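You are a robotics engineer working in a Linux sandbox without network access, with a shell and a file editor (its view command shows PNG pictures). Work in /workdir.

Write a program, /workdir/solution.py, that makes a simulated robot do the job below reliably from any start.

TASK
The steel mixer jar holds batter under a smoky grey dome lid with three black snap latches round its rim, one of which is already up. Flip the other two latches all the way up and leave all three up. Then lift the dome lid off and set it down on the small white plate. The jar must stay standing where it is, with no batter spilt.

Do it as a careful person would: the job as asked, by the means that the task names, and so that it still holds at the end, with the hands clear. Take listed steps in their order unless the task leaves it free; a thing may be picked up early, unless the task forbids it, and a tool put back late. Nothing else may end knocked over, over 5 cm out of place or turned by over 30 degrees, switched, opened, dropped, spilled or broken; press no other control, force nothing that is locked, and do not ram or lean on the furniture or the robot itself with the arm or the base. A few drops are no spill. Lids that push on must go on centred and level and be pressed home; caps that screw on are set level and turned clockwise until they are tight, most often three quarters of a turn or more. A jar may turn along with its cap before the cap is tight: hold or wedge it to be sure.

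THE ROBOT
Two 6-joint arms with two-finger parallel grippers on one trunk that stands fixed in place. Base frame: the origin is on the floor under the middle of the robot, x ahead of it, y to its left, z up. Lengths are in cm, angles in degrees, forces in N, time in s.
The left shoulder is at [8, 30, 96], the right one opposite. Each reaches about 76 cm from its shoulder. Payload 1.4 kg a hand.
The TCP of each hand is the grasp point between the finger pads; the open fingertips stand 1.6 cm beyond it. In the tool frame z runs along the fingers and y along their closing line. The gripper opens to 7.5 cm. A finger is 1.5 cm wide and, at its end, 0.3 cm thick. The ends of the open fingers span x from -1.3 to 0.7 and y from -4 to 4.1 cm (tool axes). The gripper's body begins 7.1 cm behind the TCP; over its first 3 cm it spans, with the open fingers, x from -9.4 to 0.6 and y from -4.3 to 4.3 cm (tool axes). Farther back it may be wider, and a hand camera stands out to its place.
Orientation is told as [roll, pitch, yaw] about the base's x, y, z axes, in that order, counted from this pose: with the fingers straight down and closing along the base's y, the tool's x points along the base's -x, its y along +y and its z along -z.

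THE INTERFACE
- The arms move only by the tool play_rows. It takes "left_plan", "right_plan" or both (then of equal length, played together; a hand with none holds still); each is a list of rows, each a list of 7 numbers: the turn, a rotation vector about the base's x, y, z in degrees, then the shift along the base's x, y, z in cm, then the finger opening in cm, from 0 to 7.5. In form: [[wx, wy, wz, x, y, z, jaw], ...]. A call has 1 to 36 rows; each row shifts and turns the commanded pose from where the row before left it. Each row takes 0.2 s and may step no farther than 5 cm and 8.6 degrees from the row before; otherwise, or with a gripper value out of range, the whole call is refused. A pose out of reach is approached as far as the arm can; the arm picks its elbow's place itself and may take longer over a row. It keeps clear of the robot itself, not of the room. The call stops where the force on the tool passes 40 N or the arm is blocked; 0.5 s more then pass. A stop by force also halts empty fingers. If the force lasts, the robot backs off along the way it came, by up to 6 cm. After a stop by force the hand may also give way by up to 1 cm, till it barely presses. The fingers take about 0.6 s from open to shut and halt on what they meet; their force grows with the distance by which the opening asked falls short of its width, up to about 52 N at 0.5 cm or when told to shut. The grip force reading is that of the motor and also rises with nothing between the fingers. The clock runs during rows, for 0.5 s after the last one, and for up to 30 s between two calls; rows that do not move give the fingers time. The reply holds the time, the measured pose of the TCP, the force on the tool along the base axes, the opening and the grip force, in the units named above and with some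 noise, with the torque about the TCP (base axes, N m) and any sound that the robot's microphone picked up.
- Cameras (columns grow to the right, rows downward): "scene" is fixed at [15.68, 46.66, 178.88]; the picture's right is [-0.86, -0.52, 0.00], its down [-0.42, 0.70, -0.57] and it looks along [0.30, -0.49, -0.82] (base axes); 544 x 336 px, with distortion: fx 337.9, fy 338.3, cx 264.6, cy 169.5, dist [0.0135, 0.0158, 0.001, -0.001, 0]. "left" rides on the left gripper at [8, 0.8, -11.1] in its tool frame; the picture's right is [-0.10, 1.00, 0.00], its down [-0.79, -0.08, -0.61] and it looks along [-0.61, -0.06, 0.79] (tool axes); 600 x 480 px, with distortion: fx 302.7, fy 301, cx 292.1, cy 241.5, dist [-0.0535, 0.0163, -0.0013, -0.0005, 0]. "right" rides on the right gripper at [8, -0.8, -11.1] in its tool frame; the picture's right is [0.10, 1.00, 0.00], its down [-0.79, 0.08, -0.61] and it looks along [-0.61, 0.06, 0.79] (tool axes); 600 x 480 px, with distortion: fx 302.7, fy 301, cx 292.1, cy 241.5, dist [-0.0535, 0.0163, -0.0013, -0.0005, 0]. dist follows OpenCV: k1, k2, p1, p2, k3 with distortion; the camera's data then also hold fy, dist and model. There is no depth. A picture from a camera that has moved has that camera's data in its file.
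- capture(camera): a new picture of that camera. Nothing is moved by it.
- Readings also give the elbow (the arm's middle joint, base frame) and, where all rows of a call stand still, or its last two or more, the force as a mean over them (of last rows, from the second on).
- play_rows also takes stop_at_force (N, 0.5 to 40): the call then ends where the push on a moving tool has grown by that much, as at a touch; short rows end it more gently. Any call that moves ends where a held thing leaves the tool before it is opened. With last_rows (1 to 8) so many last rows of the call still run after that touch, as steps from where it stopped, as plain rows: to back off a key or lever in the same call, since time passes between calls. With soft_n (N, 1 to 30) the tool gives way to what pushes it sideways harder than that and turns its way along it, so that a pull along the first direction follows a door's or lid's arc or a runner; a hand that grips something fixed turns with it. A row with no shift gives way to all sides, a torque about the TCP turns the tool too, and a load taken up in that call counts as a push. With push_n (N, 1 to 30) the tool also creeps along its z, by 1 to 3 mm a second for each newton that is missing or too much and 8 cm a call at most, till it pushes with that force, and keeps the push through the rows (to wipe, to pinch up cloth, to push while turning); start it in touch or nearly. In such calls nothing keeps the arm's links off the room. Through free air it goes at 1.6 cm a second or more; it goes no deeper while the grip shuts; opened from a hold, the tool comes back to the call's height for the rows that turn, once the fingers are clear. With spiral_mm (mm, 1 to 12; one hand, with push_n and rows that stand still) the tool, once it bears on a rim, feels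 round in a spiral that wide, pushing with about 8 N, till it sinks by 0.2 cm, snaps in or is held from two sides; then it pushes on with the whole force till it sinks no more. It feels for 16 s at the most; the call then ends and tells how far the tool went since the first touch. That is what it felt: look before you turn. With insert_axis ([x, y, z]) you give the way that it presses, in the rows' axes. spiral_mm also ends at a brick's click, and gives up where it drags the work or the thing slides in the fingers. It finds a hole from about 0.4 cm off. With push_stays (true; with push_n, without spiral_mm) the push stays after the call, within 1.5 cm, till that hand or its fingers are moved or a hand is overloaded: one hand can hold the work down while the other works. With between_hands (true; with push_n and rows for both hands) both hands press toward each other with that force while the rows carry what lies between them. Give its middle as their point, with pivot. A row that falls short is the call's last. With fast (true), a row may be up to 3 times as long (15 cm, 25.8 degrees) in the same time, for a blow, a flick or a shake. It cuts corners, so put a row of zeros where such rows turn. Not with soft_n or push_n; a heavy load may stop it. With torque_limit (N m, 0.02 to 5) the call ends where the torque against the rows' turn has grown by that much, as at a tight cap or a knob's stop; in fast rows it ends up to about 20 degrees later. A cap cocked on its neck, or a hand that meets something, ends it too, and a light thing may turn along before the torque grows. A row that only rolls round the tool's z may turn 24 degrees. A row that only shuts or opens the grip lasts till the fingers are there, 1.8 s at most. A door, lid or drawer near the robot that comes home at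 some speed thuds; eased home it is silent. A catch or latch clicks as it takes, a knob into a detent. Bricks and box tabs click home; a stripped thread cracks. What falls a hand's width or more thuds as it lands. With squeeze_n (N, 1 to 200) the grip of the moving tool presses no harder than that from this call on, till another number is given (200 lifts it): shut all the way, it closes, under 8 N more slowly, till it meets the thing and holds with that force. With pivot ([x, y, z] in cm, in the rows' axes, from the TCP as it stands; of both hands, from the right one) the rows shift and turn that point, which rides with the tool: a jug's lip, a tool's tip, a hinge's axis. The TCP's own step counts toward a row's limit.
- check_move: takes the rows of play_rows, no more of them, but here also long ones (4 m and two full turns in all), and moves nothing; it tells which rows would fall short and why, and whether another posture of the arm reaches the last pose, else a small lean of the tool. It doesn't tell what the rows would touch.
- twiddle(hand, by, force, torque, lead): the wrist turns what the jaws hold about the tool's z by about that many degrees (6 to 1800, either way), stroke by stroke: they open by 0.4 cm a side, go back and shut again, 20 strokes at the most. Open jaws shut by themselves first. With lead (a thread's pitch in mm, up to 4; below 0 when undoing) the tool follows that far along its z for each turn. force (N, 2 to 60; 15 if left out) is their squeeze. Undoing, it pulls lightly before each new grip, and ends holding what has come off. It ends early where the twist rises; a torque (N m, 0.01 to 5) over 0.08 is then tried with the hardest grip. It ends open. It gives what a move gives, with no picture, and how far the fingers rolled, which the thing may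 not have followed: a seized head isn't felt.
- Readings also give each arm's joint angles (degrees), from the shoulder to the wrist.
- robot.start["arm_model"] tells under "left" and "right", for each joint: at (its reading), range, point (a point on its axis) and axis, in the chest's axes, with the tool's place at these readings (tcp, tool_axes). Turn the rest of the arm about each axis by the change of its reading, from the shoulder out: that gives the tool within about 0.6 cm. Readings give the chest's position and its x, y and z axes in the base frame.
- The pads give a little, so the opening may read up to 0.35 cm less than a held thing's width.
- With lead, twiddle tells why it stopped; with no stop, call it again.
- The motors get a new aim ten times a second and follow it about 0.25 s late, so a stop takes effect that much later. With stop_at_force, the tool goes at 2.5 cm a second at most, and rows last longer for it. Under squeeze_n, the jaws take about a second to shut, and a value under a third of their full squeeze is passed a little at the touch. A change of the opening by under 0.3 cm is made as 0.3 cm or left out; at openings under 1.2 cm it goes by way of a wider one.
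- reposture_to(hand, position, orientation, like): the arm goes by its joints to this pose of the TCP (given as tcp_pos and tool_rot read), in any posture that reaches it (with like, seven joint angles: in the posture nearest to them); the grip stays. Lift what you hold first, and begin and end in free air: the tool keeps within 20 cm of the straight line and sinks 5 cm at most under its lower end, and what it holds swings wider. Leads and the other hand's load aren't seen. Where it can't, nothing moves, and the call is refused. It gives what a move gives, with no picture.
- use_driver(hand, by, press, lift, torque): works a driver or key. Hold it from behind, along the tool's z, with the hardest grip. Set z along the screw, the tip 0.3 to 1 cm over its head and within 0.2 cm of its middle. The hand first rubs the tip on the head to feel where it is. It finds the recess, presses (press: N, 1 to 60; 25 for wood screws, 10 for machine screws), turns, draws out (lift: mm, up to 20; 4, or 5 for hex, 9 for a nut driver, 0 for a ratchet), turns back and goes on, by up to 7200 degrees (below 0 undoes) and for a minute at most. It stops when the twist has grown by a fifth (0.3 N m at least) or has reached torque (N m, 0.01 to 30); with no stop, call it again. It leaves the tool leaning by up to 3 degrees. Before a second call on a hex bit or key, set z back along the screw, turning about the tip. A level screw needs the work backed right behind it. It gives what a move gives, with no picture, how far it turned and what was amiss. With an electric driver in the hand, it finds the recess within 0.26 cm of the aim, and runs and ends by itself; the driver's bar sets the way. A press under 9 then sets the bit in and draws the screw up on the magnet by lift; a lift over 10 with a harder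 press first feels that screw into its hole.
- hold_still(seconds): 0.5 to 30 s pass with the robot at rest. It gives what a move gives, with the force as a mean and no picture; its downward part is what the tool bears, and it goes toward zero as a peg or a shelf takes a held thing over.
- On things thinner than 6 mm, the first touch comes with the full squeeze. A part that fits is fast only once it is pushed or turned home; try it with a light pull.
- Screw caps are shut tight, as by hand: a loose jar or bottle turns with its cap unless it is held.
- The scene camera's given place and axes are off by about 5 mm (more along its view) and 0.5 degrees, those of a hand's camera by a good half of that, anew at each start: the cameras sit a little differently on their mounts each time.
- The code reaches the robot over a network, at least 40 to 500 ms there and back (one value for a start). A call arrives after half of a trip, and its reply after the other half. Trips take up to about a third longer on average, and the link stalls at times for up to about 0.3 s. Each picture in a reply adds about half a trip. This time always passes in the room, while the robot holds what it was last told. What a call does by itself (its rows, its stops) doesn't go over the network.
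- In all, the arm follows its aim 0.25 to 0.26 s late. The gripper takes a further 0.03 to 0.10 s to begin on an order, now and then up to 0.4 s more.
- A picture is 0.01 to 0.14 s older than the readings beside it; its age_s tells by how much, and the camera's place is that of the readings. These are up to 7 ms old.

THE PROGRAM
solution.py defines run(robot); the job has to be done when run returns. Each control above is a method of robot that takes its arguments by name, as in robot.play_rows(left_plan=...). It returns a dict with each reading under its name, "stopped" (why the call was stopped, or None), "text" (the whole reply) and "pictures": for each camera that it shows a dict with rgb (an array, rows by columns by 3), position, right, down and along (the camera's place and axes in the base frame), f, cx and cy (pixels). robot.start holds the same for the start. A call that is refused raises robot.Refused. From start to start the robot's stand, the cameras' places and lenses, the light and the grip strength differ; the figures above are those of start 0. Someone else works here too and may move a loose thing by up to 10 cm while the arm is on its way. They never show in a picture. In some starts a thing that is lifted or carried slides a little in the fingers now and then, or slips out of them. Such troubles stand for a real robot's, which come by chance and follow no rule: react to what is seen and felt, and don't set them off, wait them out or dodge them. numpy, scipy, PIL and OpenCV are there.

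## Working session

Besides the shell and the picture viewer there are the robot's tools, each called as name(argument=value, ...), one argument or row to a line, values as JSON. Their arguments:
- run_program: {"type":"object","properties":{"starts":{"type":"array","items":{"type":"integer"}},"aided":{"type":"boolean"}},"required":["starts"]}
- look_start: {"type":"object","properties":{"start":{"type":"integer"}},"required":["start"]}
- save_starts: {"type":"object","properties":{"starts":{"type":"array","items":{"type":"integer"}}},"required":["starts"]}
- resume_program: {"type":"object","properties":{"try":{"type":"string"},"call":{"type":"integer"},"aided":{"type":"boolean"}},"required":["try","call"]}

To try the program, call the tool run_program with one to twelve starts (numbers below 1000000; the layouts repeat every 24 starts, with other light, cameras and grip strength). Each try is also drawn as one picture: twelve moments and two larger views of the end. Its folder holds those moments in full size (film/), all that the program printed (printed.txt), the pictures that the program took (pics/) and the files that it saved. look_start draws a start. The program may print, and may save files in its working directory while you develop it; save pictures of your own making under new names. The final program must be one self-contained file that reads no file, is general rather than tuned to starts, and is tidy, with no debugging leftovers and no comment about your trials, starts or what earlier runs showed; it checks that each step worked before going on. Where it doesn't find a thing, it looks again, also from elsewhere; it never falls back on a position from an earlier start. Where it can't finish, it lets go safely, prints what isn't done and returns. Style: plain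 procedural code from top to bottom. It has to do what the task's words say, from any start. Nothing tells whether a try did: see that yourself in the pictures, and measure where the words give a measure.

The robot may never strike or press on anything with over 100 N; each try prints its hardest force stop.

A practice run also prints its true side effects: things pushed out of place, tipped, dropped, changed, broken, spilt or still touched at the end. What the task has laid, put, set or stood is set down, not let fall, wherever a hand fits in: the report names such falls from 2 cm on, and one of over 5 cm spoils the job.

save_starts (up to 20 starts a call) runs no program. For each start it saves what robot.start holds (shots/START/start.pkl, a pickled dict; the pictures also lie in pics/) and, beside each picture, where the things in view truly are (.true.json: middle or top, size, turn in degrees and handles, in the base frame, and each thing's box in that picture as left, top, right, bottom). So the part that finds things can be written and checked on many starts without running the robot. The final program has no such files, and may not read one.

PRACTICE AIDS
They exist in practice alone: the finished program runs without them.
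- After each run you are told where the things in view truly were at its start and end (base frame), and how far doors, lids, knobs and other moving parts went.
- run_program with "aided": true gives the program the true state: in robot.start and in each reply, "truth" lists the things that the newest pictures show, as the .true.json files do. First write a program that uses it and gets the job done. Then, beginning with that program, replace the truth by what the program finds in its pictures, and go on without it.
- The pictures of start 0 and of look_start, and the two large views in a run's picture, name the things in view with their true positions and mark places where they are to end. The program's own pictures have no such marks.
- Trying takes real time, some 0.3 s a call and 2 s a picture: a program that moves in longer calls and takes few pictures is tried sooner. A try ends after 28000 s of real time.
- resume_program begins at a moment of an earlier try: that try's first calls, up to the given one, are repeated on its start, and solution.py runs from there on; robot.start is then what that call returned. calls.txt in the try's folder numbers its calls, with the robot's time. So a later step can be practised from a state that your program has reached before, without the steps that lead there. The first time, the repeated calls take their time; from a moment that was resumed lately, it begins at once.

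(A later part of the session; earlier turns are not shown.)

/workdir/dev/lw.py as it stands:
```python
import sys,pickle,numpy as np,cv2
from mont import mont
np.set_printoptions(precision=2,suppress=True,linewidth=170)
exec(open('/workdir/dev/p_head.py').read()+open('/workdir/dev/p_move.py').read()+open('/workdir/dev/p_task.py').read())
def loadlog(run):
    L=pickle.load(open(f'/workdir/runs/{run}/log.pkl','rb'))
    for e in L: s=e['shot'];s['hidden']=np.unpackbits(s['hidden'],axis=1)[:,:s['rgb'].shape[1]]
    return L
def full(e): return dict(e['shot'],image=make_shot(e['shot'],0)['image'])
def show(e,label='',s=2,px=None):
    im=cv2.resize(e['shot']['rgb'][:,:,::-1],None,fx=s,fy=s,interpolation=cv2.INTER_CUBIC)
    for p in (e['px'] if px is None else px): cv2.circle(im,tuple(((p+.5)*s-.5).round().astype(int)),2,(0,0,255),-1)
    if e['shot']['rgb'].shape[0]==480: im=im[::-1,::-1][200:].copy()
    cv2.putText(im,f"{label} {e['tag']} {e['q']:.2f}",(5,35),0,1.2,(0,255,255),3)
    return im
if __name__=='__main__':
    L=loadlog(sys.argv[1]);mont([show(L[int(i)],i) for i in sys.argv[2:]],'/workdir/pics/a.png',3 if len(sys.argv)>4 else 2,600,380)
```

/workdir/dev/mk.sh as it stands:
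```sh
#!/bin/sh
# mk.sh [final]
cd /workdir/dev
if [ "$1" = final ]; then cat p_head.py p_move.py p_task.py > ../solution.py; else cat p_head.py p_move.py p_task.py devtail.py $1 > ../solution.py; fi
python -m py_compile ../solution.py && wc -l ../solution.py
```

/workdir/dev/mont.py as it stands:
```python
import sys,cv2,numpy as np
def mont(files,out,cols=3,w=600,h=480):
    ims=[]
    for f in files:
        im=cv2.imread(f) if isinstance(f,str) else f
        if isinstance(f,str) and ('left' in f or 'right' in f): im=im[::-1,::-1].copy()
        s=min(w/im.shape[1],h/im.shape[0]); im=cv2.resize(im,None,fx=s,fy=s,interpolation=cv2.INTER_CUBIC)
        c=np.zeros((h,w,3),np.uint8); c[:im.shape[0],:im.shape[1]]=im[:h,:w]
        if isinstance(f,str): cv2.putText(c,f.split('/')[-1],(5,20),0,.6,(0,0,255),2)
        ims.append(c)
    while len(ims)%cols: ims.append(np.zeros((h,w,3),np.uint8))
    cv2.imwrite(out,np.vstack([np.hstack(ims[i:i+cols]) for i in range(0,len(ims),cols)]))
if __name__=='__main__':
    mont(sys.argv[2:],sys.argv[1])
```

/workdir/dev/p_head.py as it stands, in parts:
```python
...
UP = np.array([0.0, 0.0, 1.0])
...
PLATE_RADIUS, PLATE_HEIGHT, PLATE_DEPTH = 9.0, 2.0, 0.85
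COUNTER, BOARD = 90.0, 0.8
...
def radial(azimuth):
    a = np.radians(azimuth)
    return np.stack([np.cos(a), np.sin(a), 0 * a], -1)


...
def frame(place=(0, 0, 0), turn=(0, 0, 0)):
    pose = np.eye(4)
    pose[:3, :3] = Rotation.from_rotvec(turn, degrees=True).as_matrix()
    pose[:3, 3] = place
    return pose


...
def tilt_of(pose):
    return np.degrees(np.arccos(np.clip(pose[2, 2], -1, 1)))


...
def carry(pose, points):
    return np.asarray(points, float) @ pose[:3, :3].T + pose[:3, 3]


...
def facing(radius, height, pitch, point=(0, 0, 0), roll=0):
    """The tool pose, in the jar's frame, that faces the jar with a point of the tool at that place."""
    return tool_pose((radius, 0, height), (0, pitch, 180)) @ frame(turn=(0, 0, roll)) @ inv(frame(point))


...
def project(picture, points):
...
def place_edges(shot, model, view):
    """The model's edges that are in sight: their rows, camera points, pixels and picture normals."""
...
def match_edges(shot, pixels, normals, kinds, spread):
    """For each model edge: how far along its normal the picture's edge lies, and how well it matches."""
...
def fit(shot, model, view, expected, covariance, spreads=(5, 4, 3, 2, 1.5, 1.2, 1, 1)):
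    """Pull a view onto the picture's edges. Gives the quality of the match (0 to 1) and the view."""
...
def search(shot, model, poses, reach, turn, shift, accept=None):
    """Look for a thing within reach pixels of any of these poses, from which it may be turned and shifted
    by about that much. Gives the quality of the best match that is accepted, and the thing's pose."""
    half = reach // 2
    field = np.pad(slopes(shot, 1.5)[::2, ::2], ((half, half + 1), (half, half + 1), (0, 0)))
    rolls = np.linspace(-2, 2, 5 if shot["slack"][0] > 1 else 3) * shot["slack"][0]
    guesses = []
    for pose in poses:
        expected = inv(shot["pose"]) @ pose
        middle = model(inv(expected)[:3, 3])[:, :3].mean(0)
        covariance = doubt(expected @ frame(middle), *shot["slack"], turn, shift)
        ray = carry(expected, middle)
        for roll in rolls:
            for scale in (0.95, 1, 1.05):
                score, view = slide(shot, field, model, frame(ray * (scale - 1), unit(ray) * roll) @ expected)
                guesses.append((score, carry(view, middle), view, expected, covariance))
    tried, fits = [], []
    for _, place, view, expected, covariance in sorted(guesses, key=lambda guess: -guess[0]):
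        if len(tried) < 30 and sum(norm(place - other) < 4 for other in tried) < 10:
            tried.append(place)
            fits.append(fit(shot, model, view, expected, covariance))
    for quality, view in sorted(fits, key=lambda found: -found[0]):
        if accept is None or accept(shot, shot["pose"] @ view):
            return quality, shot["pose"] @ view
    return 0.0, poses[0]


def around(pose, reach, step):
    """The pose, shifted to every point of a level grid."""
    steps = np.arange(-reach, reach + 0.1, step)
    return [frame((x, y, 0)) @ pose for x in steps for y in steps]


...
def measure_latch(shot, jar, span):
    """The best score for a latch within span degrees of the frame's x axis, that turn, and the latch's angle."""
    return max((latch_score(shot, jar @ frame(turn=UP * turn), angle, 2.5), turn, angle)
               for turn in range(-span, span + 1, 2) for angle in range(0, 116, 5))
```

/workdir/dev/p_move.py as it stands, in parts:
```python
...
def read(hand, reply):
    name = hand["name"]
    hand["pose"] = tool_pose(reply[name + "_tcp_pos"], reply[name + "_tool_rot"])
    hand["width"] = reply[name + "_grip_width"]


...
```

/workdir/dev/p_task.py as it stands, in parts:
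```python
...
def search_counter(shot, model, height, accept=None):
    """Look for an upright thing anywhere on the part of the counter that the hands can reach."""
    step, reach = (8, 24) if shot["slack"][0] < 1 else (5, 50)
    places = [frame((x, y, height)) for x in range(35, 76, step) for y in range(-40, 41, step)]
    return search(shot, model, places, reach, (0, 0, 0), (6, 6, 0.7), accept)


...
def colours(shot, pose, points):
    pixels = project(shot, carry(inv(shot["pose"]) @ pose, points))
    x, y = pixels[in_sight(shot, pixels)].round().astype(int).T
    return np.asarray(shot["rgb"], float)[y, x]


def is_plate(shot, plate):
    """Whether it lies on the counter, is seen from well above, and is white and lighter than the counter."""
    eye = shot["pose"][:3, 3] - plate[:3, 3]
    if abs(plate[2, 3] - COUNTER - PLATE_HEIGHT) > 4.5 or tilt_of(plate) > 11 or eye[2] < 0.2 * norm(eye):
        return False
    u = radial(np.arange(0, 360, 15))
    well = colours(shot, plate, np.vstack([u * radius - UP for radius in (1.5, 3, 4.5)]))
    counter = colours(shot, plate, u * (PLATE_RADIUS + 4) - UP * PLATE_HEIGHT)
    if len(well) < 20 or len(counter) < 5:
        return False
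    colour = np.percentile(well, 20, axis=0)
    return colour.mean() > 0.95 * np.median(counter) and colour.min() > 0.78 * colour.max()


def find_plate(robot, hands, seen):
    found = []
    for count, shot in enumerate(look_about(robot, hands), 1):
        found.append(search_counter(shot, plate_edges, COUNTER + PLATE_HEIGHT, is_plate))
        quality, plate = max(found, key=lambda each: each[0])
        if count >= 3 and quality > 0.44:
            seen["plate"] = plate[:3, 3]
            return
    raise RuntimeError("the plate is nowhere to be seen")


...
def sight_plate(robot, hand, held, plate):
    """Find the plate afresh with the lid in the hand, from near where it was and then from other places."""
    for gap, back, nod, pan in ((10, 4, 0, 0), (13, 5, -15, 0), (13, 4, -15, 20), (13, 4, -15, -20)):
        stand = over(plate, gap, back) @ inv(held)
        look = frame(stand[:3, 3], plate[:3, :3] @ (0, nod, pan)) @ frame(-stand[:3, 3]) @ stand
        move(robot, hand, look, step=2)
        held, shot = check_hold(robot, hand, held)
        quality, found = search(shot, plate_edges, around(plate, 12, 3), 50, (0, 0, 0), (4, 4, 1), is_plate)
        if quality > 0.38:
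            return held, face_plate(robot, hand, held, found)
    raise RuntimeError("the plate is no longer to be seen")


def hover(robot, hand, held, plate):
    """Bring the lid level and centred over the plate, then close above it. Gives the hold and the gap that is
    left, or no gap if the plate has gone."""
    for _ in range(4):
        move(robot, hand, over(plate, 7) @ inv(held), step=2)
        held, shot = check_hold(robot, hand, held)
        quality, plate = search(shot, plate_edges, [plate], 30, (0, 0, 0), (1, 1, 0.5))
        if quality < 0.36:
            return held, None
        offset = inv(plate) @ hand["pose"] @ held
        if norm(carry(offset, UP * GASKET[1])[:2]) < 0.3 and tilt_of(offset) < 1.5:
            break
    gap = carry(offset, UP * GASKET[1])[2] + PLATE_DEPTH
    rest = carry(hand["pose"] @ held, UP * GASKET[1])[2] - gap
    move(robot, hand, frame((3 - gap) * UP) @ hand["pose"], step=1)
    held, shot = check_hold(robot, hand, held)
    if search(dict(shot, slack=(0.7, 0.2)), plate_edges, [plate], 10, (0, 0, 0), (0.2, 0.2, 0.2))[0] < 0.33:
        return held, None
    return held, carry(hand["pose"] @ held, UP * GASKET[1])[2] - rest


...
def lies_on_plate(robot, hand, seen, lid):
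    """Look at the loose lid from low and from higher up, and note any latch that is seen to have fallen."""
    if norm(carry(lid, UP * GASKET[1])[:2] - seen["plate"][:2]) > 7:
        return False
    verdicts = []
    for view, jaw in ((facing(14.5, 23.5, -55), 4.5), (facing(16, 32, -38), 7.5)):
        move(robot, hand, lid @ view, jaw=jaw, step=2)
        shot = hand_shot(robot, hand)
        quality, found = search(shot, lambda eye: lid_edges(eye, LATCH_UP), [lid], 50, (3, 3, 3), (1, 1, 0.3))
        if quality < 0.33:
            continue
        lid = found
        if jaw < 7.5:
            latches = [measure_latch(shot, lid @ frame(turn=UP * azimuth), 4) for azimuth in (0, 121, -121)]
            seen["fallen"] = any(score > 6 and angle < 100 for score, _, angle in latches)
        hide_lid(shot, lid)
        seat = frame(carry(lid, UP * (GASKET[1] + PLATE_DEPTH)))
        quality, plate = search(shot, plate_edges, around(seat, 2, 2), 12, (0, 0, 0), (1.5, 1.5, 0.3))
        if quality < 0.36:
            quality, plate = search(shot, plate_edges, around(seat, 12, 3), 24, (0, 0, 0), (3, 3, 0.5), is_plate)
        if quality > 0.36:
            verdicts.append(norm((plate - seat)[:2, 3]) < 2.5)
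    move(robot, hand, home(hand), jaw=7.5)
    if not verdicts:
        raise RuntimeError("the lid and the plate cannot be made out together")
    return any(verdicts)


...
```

View /workdir/pics/a.png

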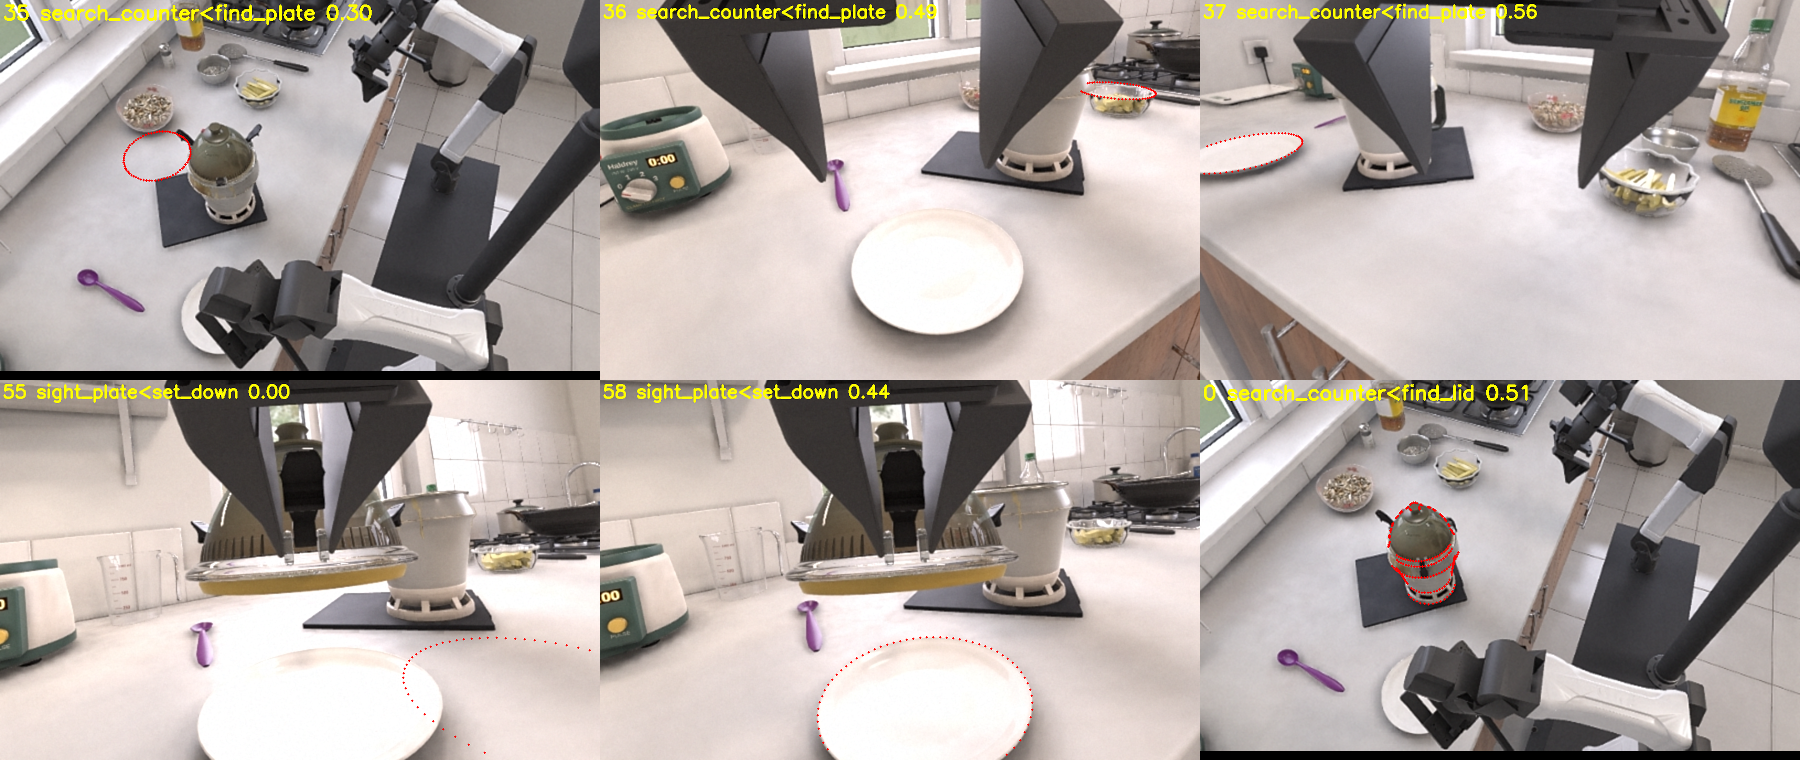

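```bash
cd /workdir/dev; cat > e16.py <<'E'
from lw import *
L=loadlog('018_start2')
for i,P in ((36,(44,27)),(55,(44,27)),(58,(44,27)),(37,(44,27))):
    s=full(L[i])
    q,p=search(s,plate_edges,around(frame((*P,92)),3,3),40,(0,0,0),(3,3,1))
    u = radial(np.arange(0, 360, 15))
    well = colours(s, p, np.vstack([u * radius - UP for radius in (1.5, 3, 4.5)]))
    counter = colours(s, p, u * (PLATE_RADIUS + 4) - UP * PLATE_HEIGHT)
    print(i,round(q,2),p[:3,3],tilt_of(p).round(1),is_plate(s,p),len(well),len(counter),np.percentile(well,20,axis=0),np.median(counter))
    rows,pts,px,n=place_edges(s,plate_edges,inv(s['pose'])@p)
    o,w=match_edges(s,px,n,rows[:,6],1)
    print((w*10).astype(int))
E
python e16.py; cat e12.py | head -40; ls -la *.pkl
```

```text
36 0.54 [43.71 25.64 91.32] 2.8 True 72 20 [253.2 253.  250. ] 228.5
[1 1 0 0 2 3 4 3 5 5 5 5 5 6 6 6 6 6 7 7 8 8 8 8 8 8 8 8 8 8 8 8 8 8 8 8 8 8 7 7 7 7 7 6 6 6 5 5 4 4 4 3 3 4 3 4 3 2 2 2 2 2 2 2 2 3 3 3 3 2 2 1]
55 0.4 [44.15 25.81 91.2 ] 2.2 True 72 14 [254. 254. 254.] 239.0
[2 0 0 1 0 0 0 0 0 0 0 3 3 4 4 5 5 5 6 6 6 8 7 7 7 7 6 5 5 5 4 4 4 4 3 2 2 1 0 2 1 3 4 3 3 4 4 4 4 4 4 5 5 5 4 4]
58 0.44 [43.94 25.57 91.27] 2.4 True 72 15 [254. 252. 251.] 230.0
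[2 3 1 1 2 1 0 1 1 3 4 4 4 5 5 6 6 5 7 7 7 7 7 7 7 7 7 7 6 6 5 4 5 4 4 3 3 3 2 2 1 2 2 3 3 3 3 4 4 4 5 4 4 4 4 4 3]
37 0.56 [46.58 26.54 91.18] 0.4 True 72 16 [246. 234. 230.] 212.5
[2 2 2 3 3 3 3 3 4 4 3 4 4 4 4 4 4 4 5 5 4 5 5 8 8 7 8 8 7 7 7 7 7 7 7 7 7 6 7 7 6 6 7 7 6 6 5 4 4 3 2 2 2]
from lv import *
import glob,collections
rng=np.random.default_rng(0);G=collections.defaultdict(list);B=collections.defaultdict(list);P=collections.defaultdict(list)
def mask(sh,lid):
    u=radial(np.arange(0,360,15));hide(sh,carry(inv(sh['pose'])@lid,np.vstack([u*r+UP*z for r,z in (GASKET,FLANGE,DOME[3],KNOB_TOP)])))
def white(sh,p):
    u=radial(np.arange(0,360,15));v=inv(sh['pose'])@p;o=[]
    for pts in (np.vstack([u*r-UP for r in (1.5,3,4.5)]),u*13-2*UP):
        px=project(sh,carry(v,pts));px=px[in_sight(sh,px)].round().astype(int);o.append(sh['rgb'][px[:,1],px[:,0]].astype(float))
    if min(map(len,o))<5: return -1,-1
    m=np.percentile(o[0],20,axis=0);return round(m.mean()/np.median(o[1]),2),round(1-m.min()/m.max(),2)
for run in sorted(glob.glob('/workdir/runs/01[45]_*')):
    run=run.split('/')[-1];L=loadlog(run)
    for e in L:
        t=e['tag'];sh=e['shot']
        if t[:3] in('pre','at','tur','rol','low','arc','off','g5','g2.','g1','g0','shu'):
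            m=lambda eye:jar_edges(eye,e['angle']);k=t[:3] if t[0]!='g' else 'g'
            G[k].append(search(sh,m,[e['exp']],30,(3,1,(0,0,2),(1,1,.3)))[0])
            if rng.random()<.4:
                q,p=search(sh,m,[frame(radial(rng.uniform(0,360))*rng.uniform(4,10))@e['exp']],30,(3,1,(0,0,2),(1,1,.3)))
                if norm(carry(p,(7,0,18))-carry(e['jar'],(7,0,18)))>1: B[k].append(q)
    c=np.array(L[0]['truth']['side plate']['centre'])+UP;o=''
    for e in (L[0],L[1],L[2]):
        sh=e['shot'];sc=e['tag']=='scene'
        q,p=search(sh,plate_edges,around((55,0,92),36,6) if sc else around((52,np.sign(sh['pose'][1,3])*20,92),20,4),20 if sc else 50,(.6,.6,(0,0,0),(5,5,.5)) if sc else (3,1,(0,0,0),(5,5,1)))
        o+=f" |{q:.2f} n{len(place_edges(sh,plate_edges,inv(sh['pose'])@p)[0])} {(p[:3,3]-c).round().astype(int)} {white(sh,p)}"
    pl=None
    for t in ('h8','h4','h2'):
        e=[e for e in L if e['tag']==t][0];sh=e['shot'];mask(sh,e['jar'])
        if pl is None: pl=search(sh,plate_edges,around(c,4,4),50,(3,1,(0,0,0),(5,5,1)))[1]
        else: o+=f" |{t} "+' '.join(f"{search(sh,plate_edges,[frame(d)@pl],10,(.7,.2,(0,0,0),(.2,.2,.2)))[0]:.2f}" for d in ((0,0,0),(4,-2,0),(-4,2,0),(2,4,0)))
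    print(run[9:],o.replace('np.float64',''))
for k in G: print(k,np.percentile(G[k],(0,5,50)).round(2),np.percentile(B[k] or [0],(50,90,100)).round(2))
-rw-r--r-- 1 agent agent       441 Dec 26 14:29 F.pkl
-rw-r--r-- 1 agent agent      1181 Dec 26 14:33 M.pkl
-rw-r--r-- 1 agent agent      1147 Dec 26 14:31 M1.pkl
-rw-r--r-- 1 agent agent     15228 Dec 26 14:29 S.pkl
-rw-r--r-- 1 agent agent     28773 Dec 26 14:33 poses.pkl
-rw-r--r-- 1 agent agent 293351090 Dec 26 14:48 set.pkl
```

```bash
cd /workdir/dev; cp p_head.py bak_head2.py; cp p_task.py bak_task2.py
python - <<'E'
import re
h=open('p_head.py').read()
h=h.replace('''        if len(tried) < 30 and sum(norm(place - other) < 4 for other in tried) < 10:
            tried.append(place)
            fits.append(fit(shot, model, view, expected, covariance))
    for quality, view in sorted(fits, key=lambda found: -found[0]):
        if accept is None or accept(shot, shot["pose"] @ view):
''','''        if len(tried) < 30 and sum(norm(place - other) < 4 for other in tried) < 10:
            if accept is None or accept(shot, shot["pose"] @ view):
                tried.append(place)
                fits.append(fit(shot, model, view, expected, covariance))
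    for quality, view in sorted(fits, key=lambda found: -found[0]):
        if accept is None or accept(shot, shot["pose"] @ view):
''')
open('p_head.py','w').write(h)
E
cat > e17.py <<'E'
from lw import *
import glob,time
u = radial(np.arange(0, 360, 15))
def stats(s,p):
    well = colours(s, p, np.vstack([u * radius for radius in (1.5, 3.5, 5.5, 7.5)]))
    counter = colours(s, p, u * (PLATE_RADIUS + 4) - UP * PLATE_HEIGHT)
    eye = s["pose"][:3, 3] - p[:3, 3]
    c=np.percentile(well,10,axis=0)
    return f'el{eye[2]/norm(eye):.2f} n{len(well)} r{c.mean()/np.median(counter):.2f} sp{c.mean()/np.percentile(well.mean(1),90):.2f} sat{c.min()/c.max():.2f}'
for d in sorted(glob.glob('/workdir/runs/01[78]_*')):
    run=d.split('/')[-1];L=loadlog(run)
    P=[e['truth']['side plate']['centre'] for e in L if 'side plate' in e['truth']][0];P=frame(np.array(P)+UP)
    for i,e in enumerate(L):
        if e['tag'].endswith('<find_plate') or e['tag'].startswith('sight_plate'):
            s=full(e)
            q,p=search(s,plate_edges,around(P,3,3),40,(0,0,0),(3,3,1))
            t=time.time()
            if 'find' in e['tag']: q2,p2=search_counter(s,plate_edges,92,is_plate)
            else: q2,p2=search(s, plate_edges, around(P, 12, 3), 50, (0, 0, 0), (4, 4, 1), is_plate)
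            same=norm(p[:3,3]-p2[:3,3])<2
            print(run[9:],i,e['tag'][:5],f'{q:.2f}',stats(s,p),'|',f'{q2:.2f}','same' if same else (p2[:3,3].round(),stats(s,p2) if q2 else ''),f'{time.time()-t:.1f}s')
E
python e17.py
```

```text
0 35 searc 0.43 el0.91 n96 r0.25 sp0.21 sat0.93 | 0.30 (array([88., -4., 93.]), 'el0.70 n96 r1.18 sp0.82 sat0.94') 0.8s
0 36 searc 0.58 el0.62 n96 r1.08 sp0.85 sat0.99 | 0.58 same 2.6s
0 37 searc 0.58 el0.28 n96 r1.09 sp0.93 sat0.97 | 0.58 same 2.5s
0 52 sight 0.49 el0.40 n96 r1.04 sp0.81 sat0.99 | 0.49 same 1.5s
1 36 searc 0.64 el0.78 n96 r1.09 sp0.89 sat0.93 | 0.64 same 0.8s
1 37 searc 0.57 el0.67 n96 r1.02 sp0.84 sat0.88 | 0.57 same 2.6s
1 38 searc 0.51 el0.33 n86 r1.09 sp0.92 sat0.99 | 0.51 same 2.6s
1 53 sight 0.55 el0.47 n96 r0.99 sp0.78 sat0.88 | 0.55 same 1.6s
10 35 searc 0.26 el0.91 n96 r0.20 sp0.22 sat0.97 | 0.30 (array([ 81., -11.,  92.]), 'el0.75 n96 r1.18 sp0.86 sat0.96') 0.8s
10 36 searc 0.56 el0.62 n96 r1.03 sp0.84 sat0.94 | 0.56 same 2.5s
10 37 searc 0.57 el0.32 n96 r1.11 sp0.94 sat0.97 | 0.57 same 2.5s
10 51 sight 0.51 el0.43 n96 r1.06 sp0.81 sat0.93 | 0.50 same 1.3s
2 35 searc 0.35 el0.92 n96 r0.21 sp0.18 sat0.95 | 0.30 (array([82., -5., 92.]), 'el0.71 n96 r1.14 sp0.89 sat0.97') 0.8s
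2 36 searc 0.54 el0.69 n96 r1.07 sp0.96 sat0.93 | 0.54 same 2.6s
2 37 searc 0.56 el0.33 n92 r1.11 sp0.97 sat0.93 | 0.56 same 2.5s
2 55 sight 0.40 el0.47 n93 r1.03 sp0.96 sat0.93 | 0.40 same 1.3s
2 58 sight 0.44 el0.59 n93 r1.03 sp0.93 sat0.91 | 0.45 same 1.2s
23 36 searc 0.45 el0.58 n96 r1.16 sp0.94 sat0.99 | 0.45 same 0.7s
23 37 searc 0.55 el0.65 n96 r1.09 sp0.88 sat0.98 | 0.55 same 2.6s
23 38 searc 0.57 el0.36 n96 r1.12 sp0.94 sat0.99 | 0.57 same 2.6s
23 52 sight 0.45 el0.44 n96 r1.07 sp0.85 sat0.99 | 0.46 same 1.3s
24 38 searc 0.31 el0.86 n96 r0.14 sp0.11 sat0.90 | 0.32 (array([66., -1., 92.]), 'el0.71 n96 r0.93 sp0.62 sat0.94') 0.7s
24 39 searc 0.52 el0.60 n96 r1.08 sp0.88 sat0.91 | 0.51 same 2.5s
24 40 searc 0.54 el0.28 n96 r1.11 sp0.95 sat0.93 | 0.54 same 2.6s
24 61 sight 0.41 el0.38 n96 r1.04 sp0.83 sat0.89 | 0.41 same 1.5s
3 35 searc 0.45 el0.91 n96 r0.22 sp0.18 sat0.88 | 0.33 (array([87., -4., 93.]), 'el0.69 n96 r1.07 sp0.84 sat0.94') 0.8s
3 36 searc 0.58 el0.60 n96 r1.08 sp0.85 sat0.91 | 0.58 same 2.6s
3 37 searc 0.56 el0.29 n96 r1.10 sp0.95 sat0.90 | 0.56 same 2.6s
3 53 sight 0.50 el0.34 n96 r1.04 sp0.81 sat0.91 | 0.50 same 1.4s
6 36 searc 0.51 el0.84 n96 r1.11 sp0.91 sat0.96 | 0.51 same 0.8s
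6 37 searc 0.56 el0.59 n96 r1.09 sp0.87 sat0.96 | 0.56 same 2.7s
6 38 searc 0.53 el0.31 n82 r1.10 sp0.94 sat0.96 | 0.52 same 2.6s
6 55 sight 0.48 el0.33 n96 r1.06 sp0.84 sat0.96 | 0.45 same 1.4s
```

```bash
cd /workdir/dev; python - <<'E'
t=open('p_task.py').read()
a=t.index('def is_plate');b=t.index('def find_plate')
t=t[:a]+'''def is_plate(shot, plate):
    """Whether it lies on the counter, is seen from well above, and is evenly white and no darker than the counter."""
    eye = shot["pose"][:3, 3] - plate[:3, 3]
    if abs(plate[2, 3] - COUNTER - PLATE_HEIGHT) > 4.5 or tilt_of(plate) > 11 or eye[2] < 0.25 * norm(eye):
        return False
    u = radial(np.arange(0, 360, 15))
    well = colours(shot, plate, np.vstack([u * radius for radius in (1.5, 3.5, 5.5, 7.5)]))
    counter = colours(shot, plate, u * (PLATE_RADIUS + 4) - UP * PLATE_HEIGHT)
    if len(well) < 30 or len(counter) < 5:
        return False
    dark, light = np.percentile(well, (15, 85), axis=0)
    return dark.mean() > max(0.9 * np.median(counter), 0.7 * light.mean()) and dark.min() > 0.75 * dark.max()


'''+t[b:]
open('p_task.py','w').write(t)
E
cat > e18.py <<'E'
from lw import *
import glob,time,collections
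R=collections.defaultdict(list)
for d in sorted(glob.glob('/workdir/runs/01[78]_*'))[int(sys.argv[1])::2]:
    run=d.split('/')[-1];L=loadlog(run)
    P=[e['truth']['side plate']['centre'] for e in L if 'side plate' in e['truth']][0];P=frame(np.array(P)+UP)
    for i,e in enumerate(L):
        if e['tag'].endswith('<find_plate') or e['tag'].startswith('sight_plate'):
            s0=full(e)
            p=search(s0,plate_edges,around(P,3,3),40,(0,0,0),(3,3,1))[1]
            kind='scene' if s0['slack'][0]<1 else e['tag'][:5]
            for g in (1,2.5,5):
                s=dict(s0,image=s0['image']*np.float32(g))
                q,pp=search(s,plate_edges,[p],10,(0,0,0),(3,3,1),is_plate)
                def acc(sh,x):
                    a=project(sh,carry(inv(sh['pose']),np.array([x[:3,3],p[:3,3]])))
                    return norm(a[0]-a[1])*norm(sh['pose'][:3,3]-p[:3,3])/sh['f']>2.5 and is_plate(sh,x)
                if 'find' in e['tag']: q2,p2=search_counter(s,plate_edges,92,acc)
                else: q2,p2=search(s, plate_edges, around(P, 12, 3), 50, (0, 0, 0), (4, 4, 1), acc)
                R[kind,g].append((round(q,2),round(q2,2)))
for k,v in sorted(R.items()): v=np.array(v);print(k,np.sort(v[:,0]),np.sort(v[:,1]))
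E
export OMP_NUM_THREADS=1; python e18.py 0 > /tmp/a0 & python e18.py 1 > /tmp/a1; wait; cat /tmp/a0 /tmp/a1
```

```text
('scene', 1) [0.   0.   0.   0.44] [0.28 0.3  0.31 0.33]
('scene', 2.5) [0.   0.   0.   0.58] [0.36 0.37 0.38 0.43]
('scene', 5) [0.   0.   0.   0.66] [0.37 0.4  0.41 0.43]
('searc', 1) [0.55 0.55 0.56 0.57 0.58 0.58 0.58 0.58] [0.   0.   0.19 0.19 0.21 0.22 0.23 0.33]
('searc', 2.5) [0.71 0.72 0.72 0.73 0.73 0.73 0.74 0.74] [0.25 0.26 0.27 0.29 0.31 0.31 0.41 0.58]
('searc', 5) [0.8  0.81 0.82 0.82 0.82 0.82 0.82 0.83] [0.29 0.32 0.34 0.36 0.38 0.39 0.42 0.52]
('sight', 1) [0.45 0.5  0.5  0.51] [0.19 0.19 0.21 0.23]
('sight', 2.5) [0.62 0.65 0.66 0.67] [0.26 0.27 0.3  0.36]
('sight', 5) [0.72 0.74 0.74 0.77] [0.32 0.33 0.39 0.44]
('scene', 1) [0.   0.   0.51 0.64] [0.21 0.3  0.33 0.38]
('scene', 2.5) [0.   0.   0.64 0.81] [0.32 0.37 0.4  0.49]
('scene', 5) [0.   0.   0.71 0.89] [0.41 0.43 0.45 0.54]
('searc', 1) [0.52 0.52 0.53 0.54 0.54 0.56 0.56 0.58] [0.18 0.19 0.2  0.22 0.23 0.23 0.26 0.31]
('searc', 2.5) [0.68 0.68 0.69 0.7  0.71 0.72 0.73 0.73] [0.2  0.27 0.29 0.3  0.31 0.35 0.35 0.4 ]
('searc', 5) [0.77 0.78 0.78 0.8  0.8  0.81 0.82 0.82] [0.31 0.34 0.35 0.36 0.37 0.38 0.41 0.52]
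('sight', 1) [0.39 0.42 0.44 0.48 0.55] [0.18 0.18 0.2  0.24 0.27]
('sight', 2.5) [0.56 0.59 0.63 0.64 0.7 ] [0.22 0.23 0.35 0.36 0.37]
('sight', 5) [0.67 0.68 0.72 0.73 0.78] [0.28 0.28 0.43 0.44 0.44]
```

```bash
cd /workdir/dev; python - <<'E'
t=open('p_task.py').read()
t=t.replace('''        if quality > 0.38:
            return held, face_plate''','''        if quality > 0.34:
            return held, face_plate''')
t=t.replace('''        if quality < 0.36:
            return held, None''','''        if quality < 0.33:
            return held, None''')
t=t.replace("(0.2, 0.2, 0.2))[0] < 0.33:","(0.2, 0.2, 0.2))[0] < 0.32:")
t=t.replace('''    """Look at the loose lid from low and from higher up, and note any latch that is seen to have fallen."""''',
'''    """Look at the loose lid from low and from higher up. The first view also shows whether the near latch has
    fallen, the second whether the far ones have."""''')
t=t.replace('''    verdicts = []
    for view, jaw in ((facing(14.5, 23.5, -55), 4.5), (facing(16, 32, -38), 7.5)):''','''    verdicts, seen["fallen"] = [], False
    for view, jaw, azimuths, least in ((facing(14.5, 23.5, -55), 4.5, (0,), 100),
                                       (facing(16, 32, -38), 7.5, (121, -121), 65)):''')
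t=t.replace('''        if jaw < 7.5:
            latches = [measure_latch(shot, lid @ frame(turn=UP * azimuth), 4) for azimuth in (0, 121, -121)]
            seen["fallen"] = any(score > 4 and angle < 100 for score, _, angle in latches)
''','''        for azimuth in azimuths:
            score, _, angle = measure_latch(shot, lid @ frame(turn=UP * azimuth), 8)
            seen["fallen"] |= score > 5 and angle < least
''')
open('p_task.py','w').write(t)
E
./mk.sh
```

```text
953 ../solution.py
```

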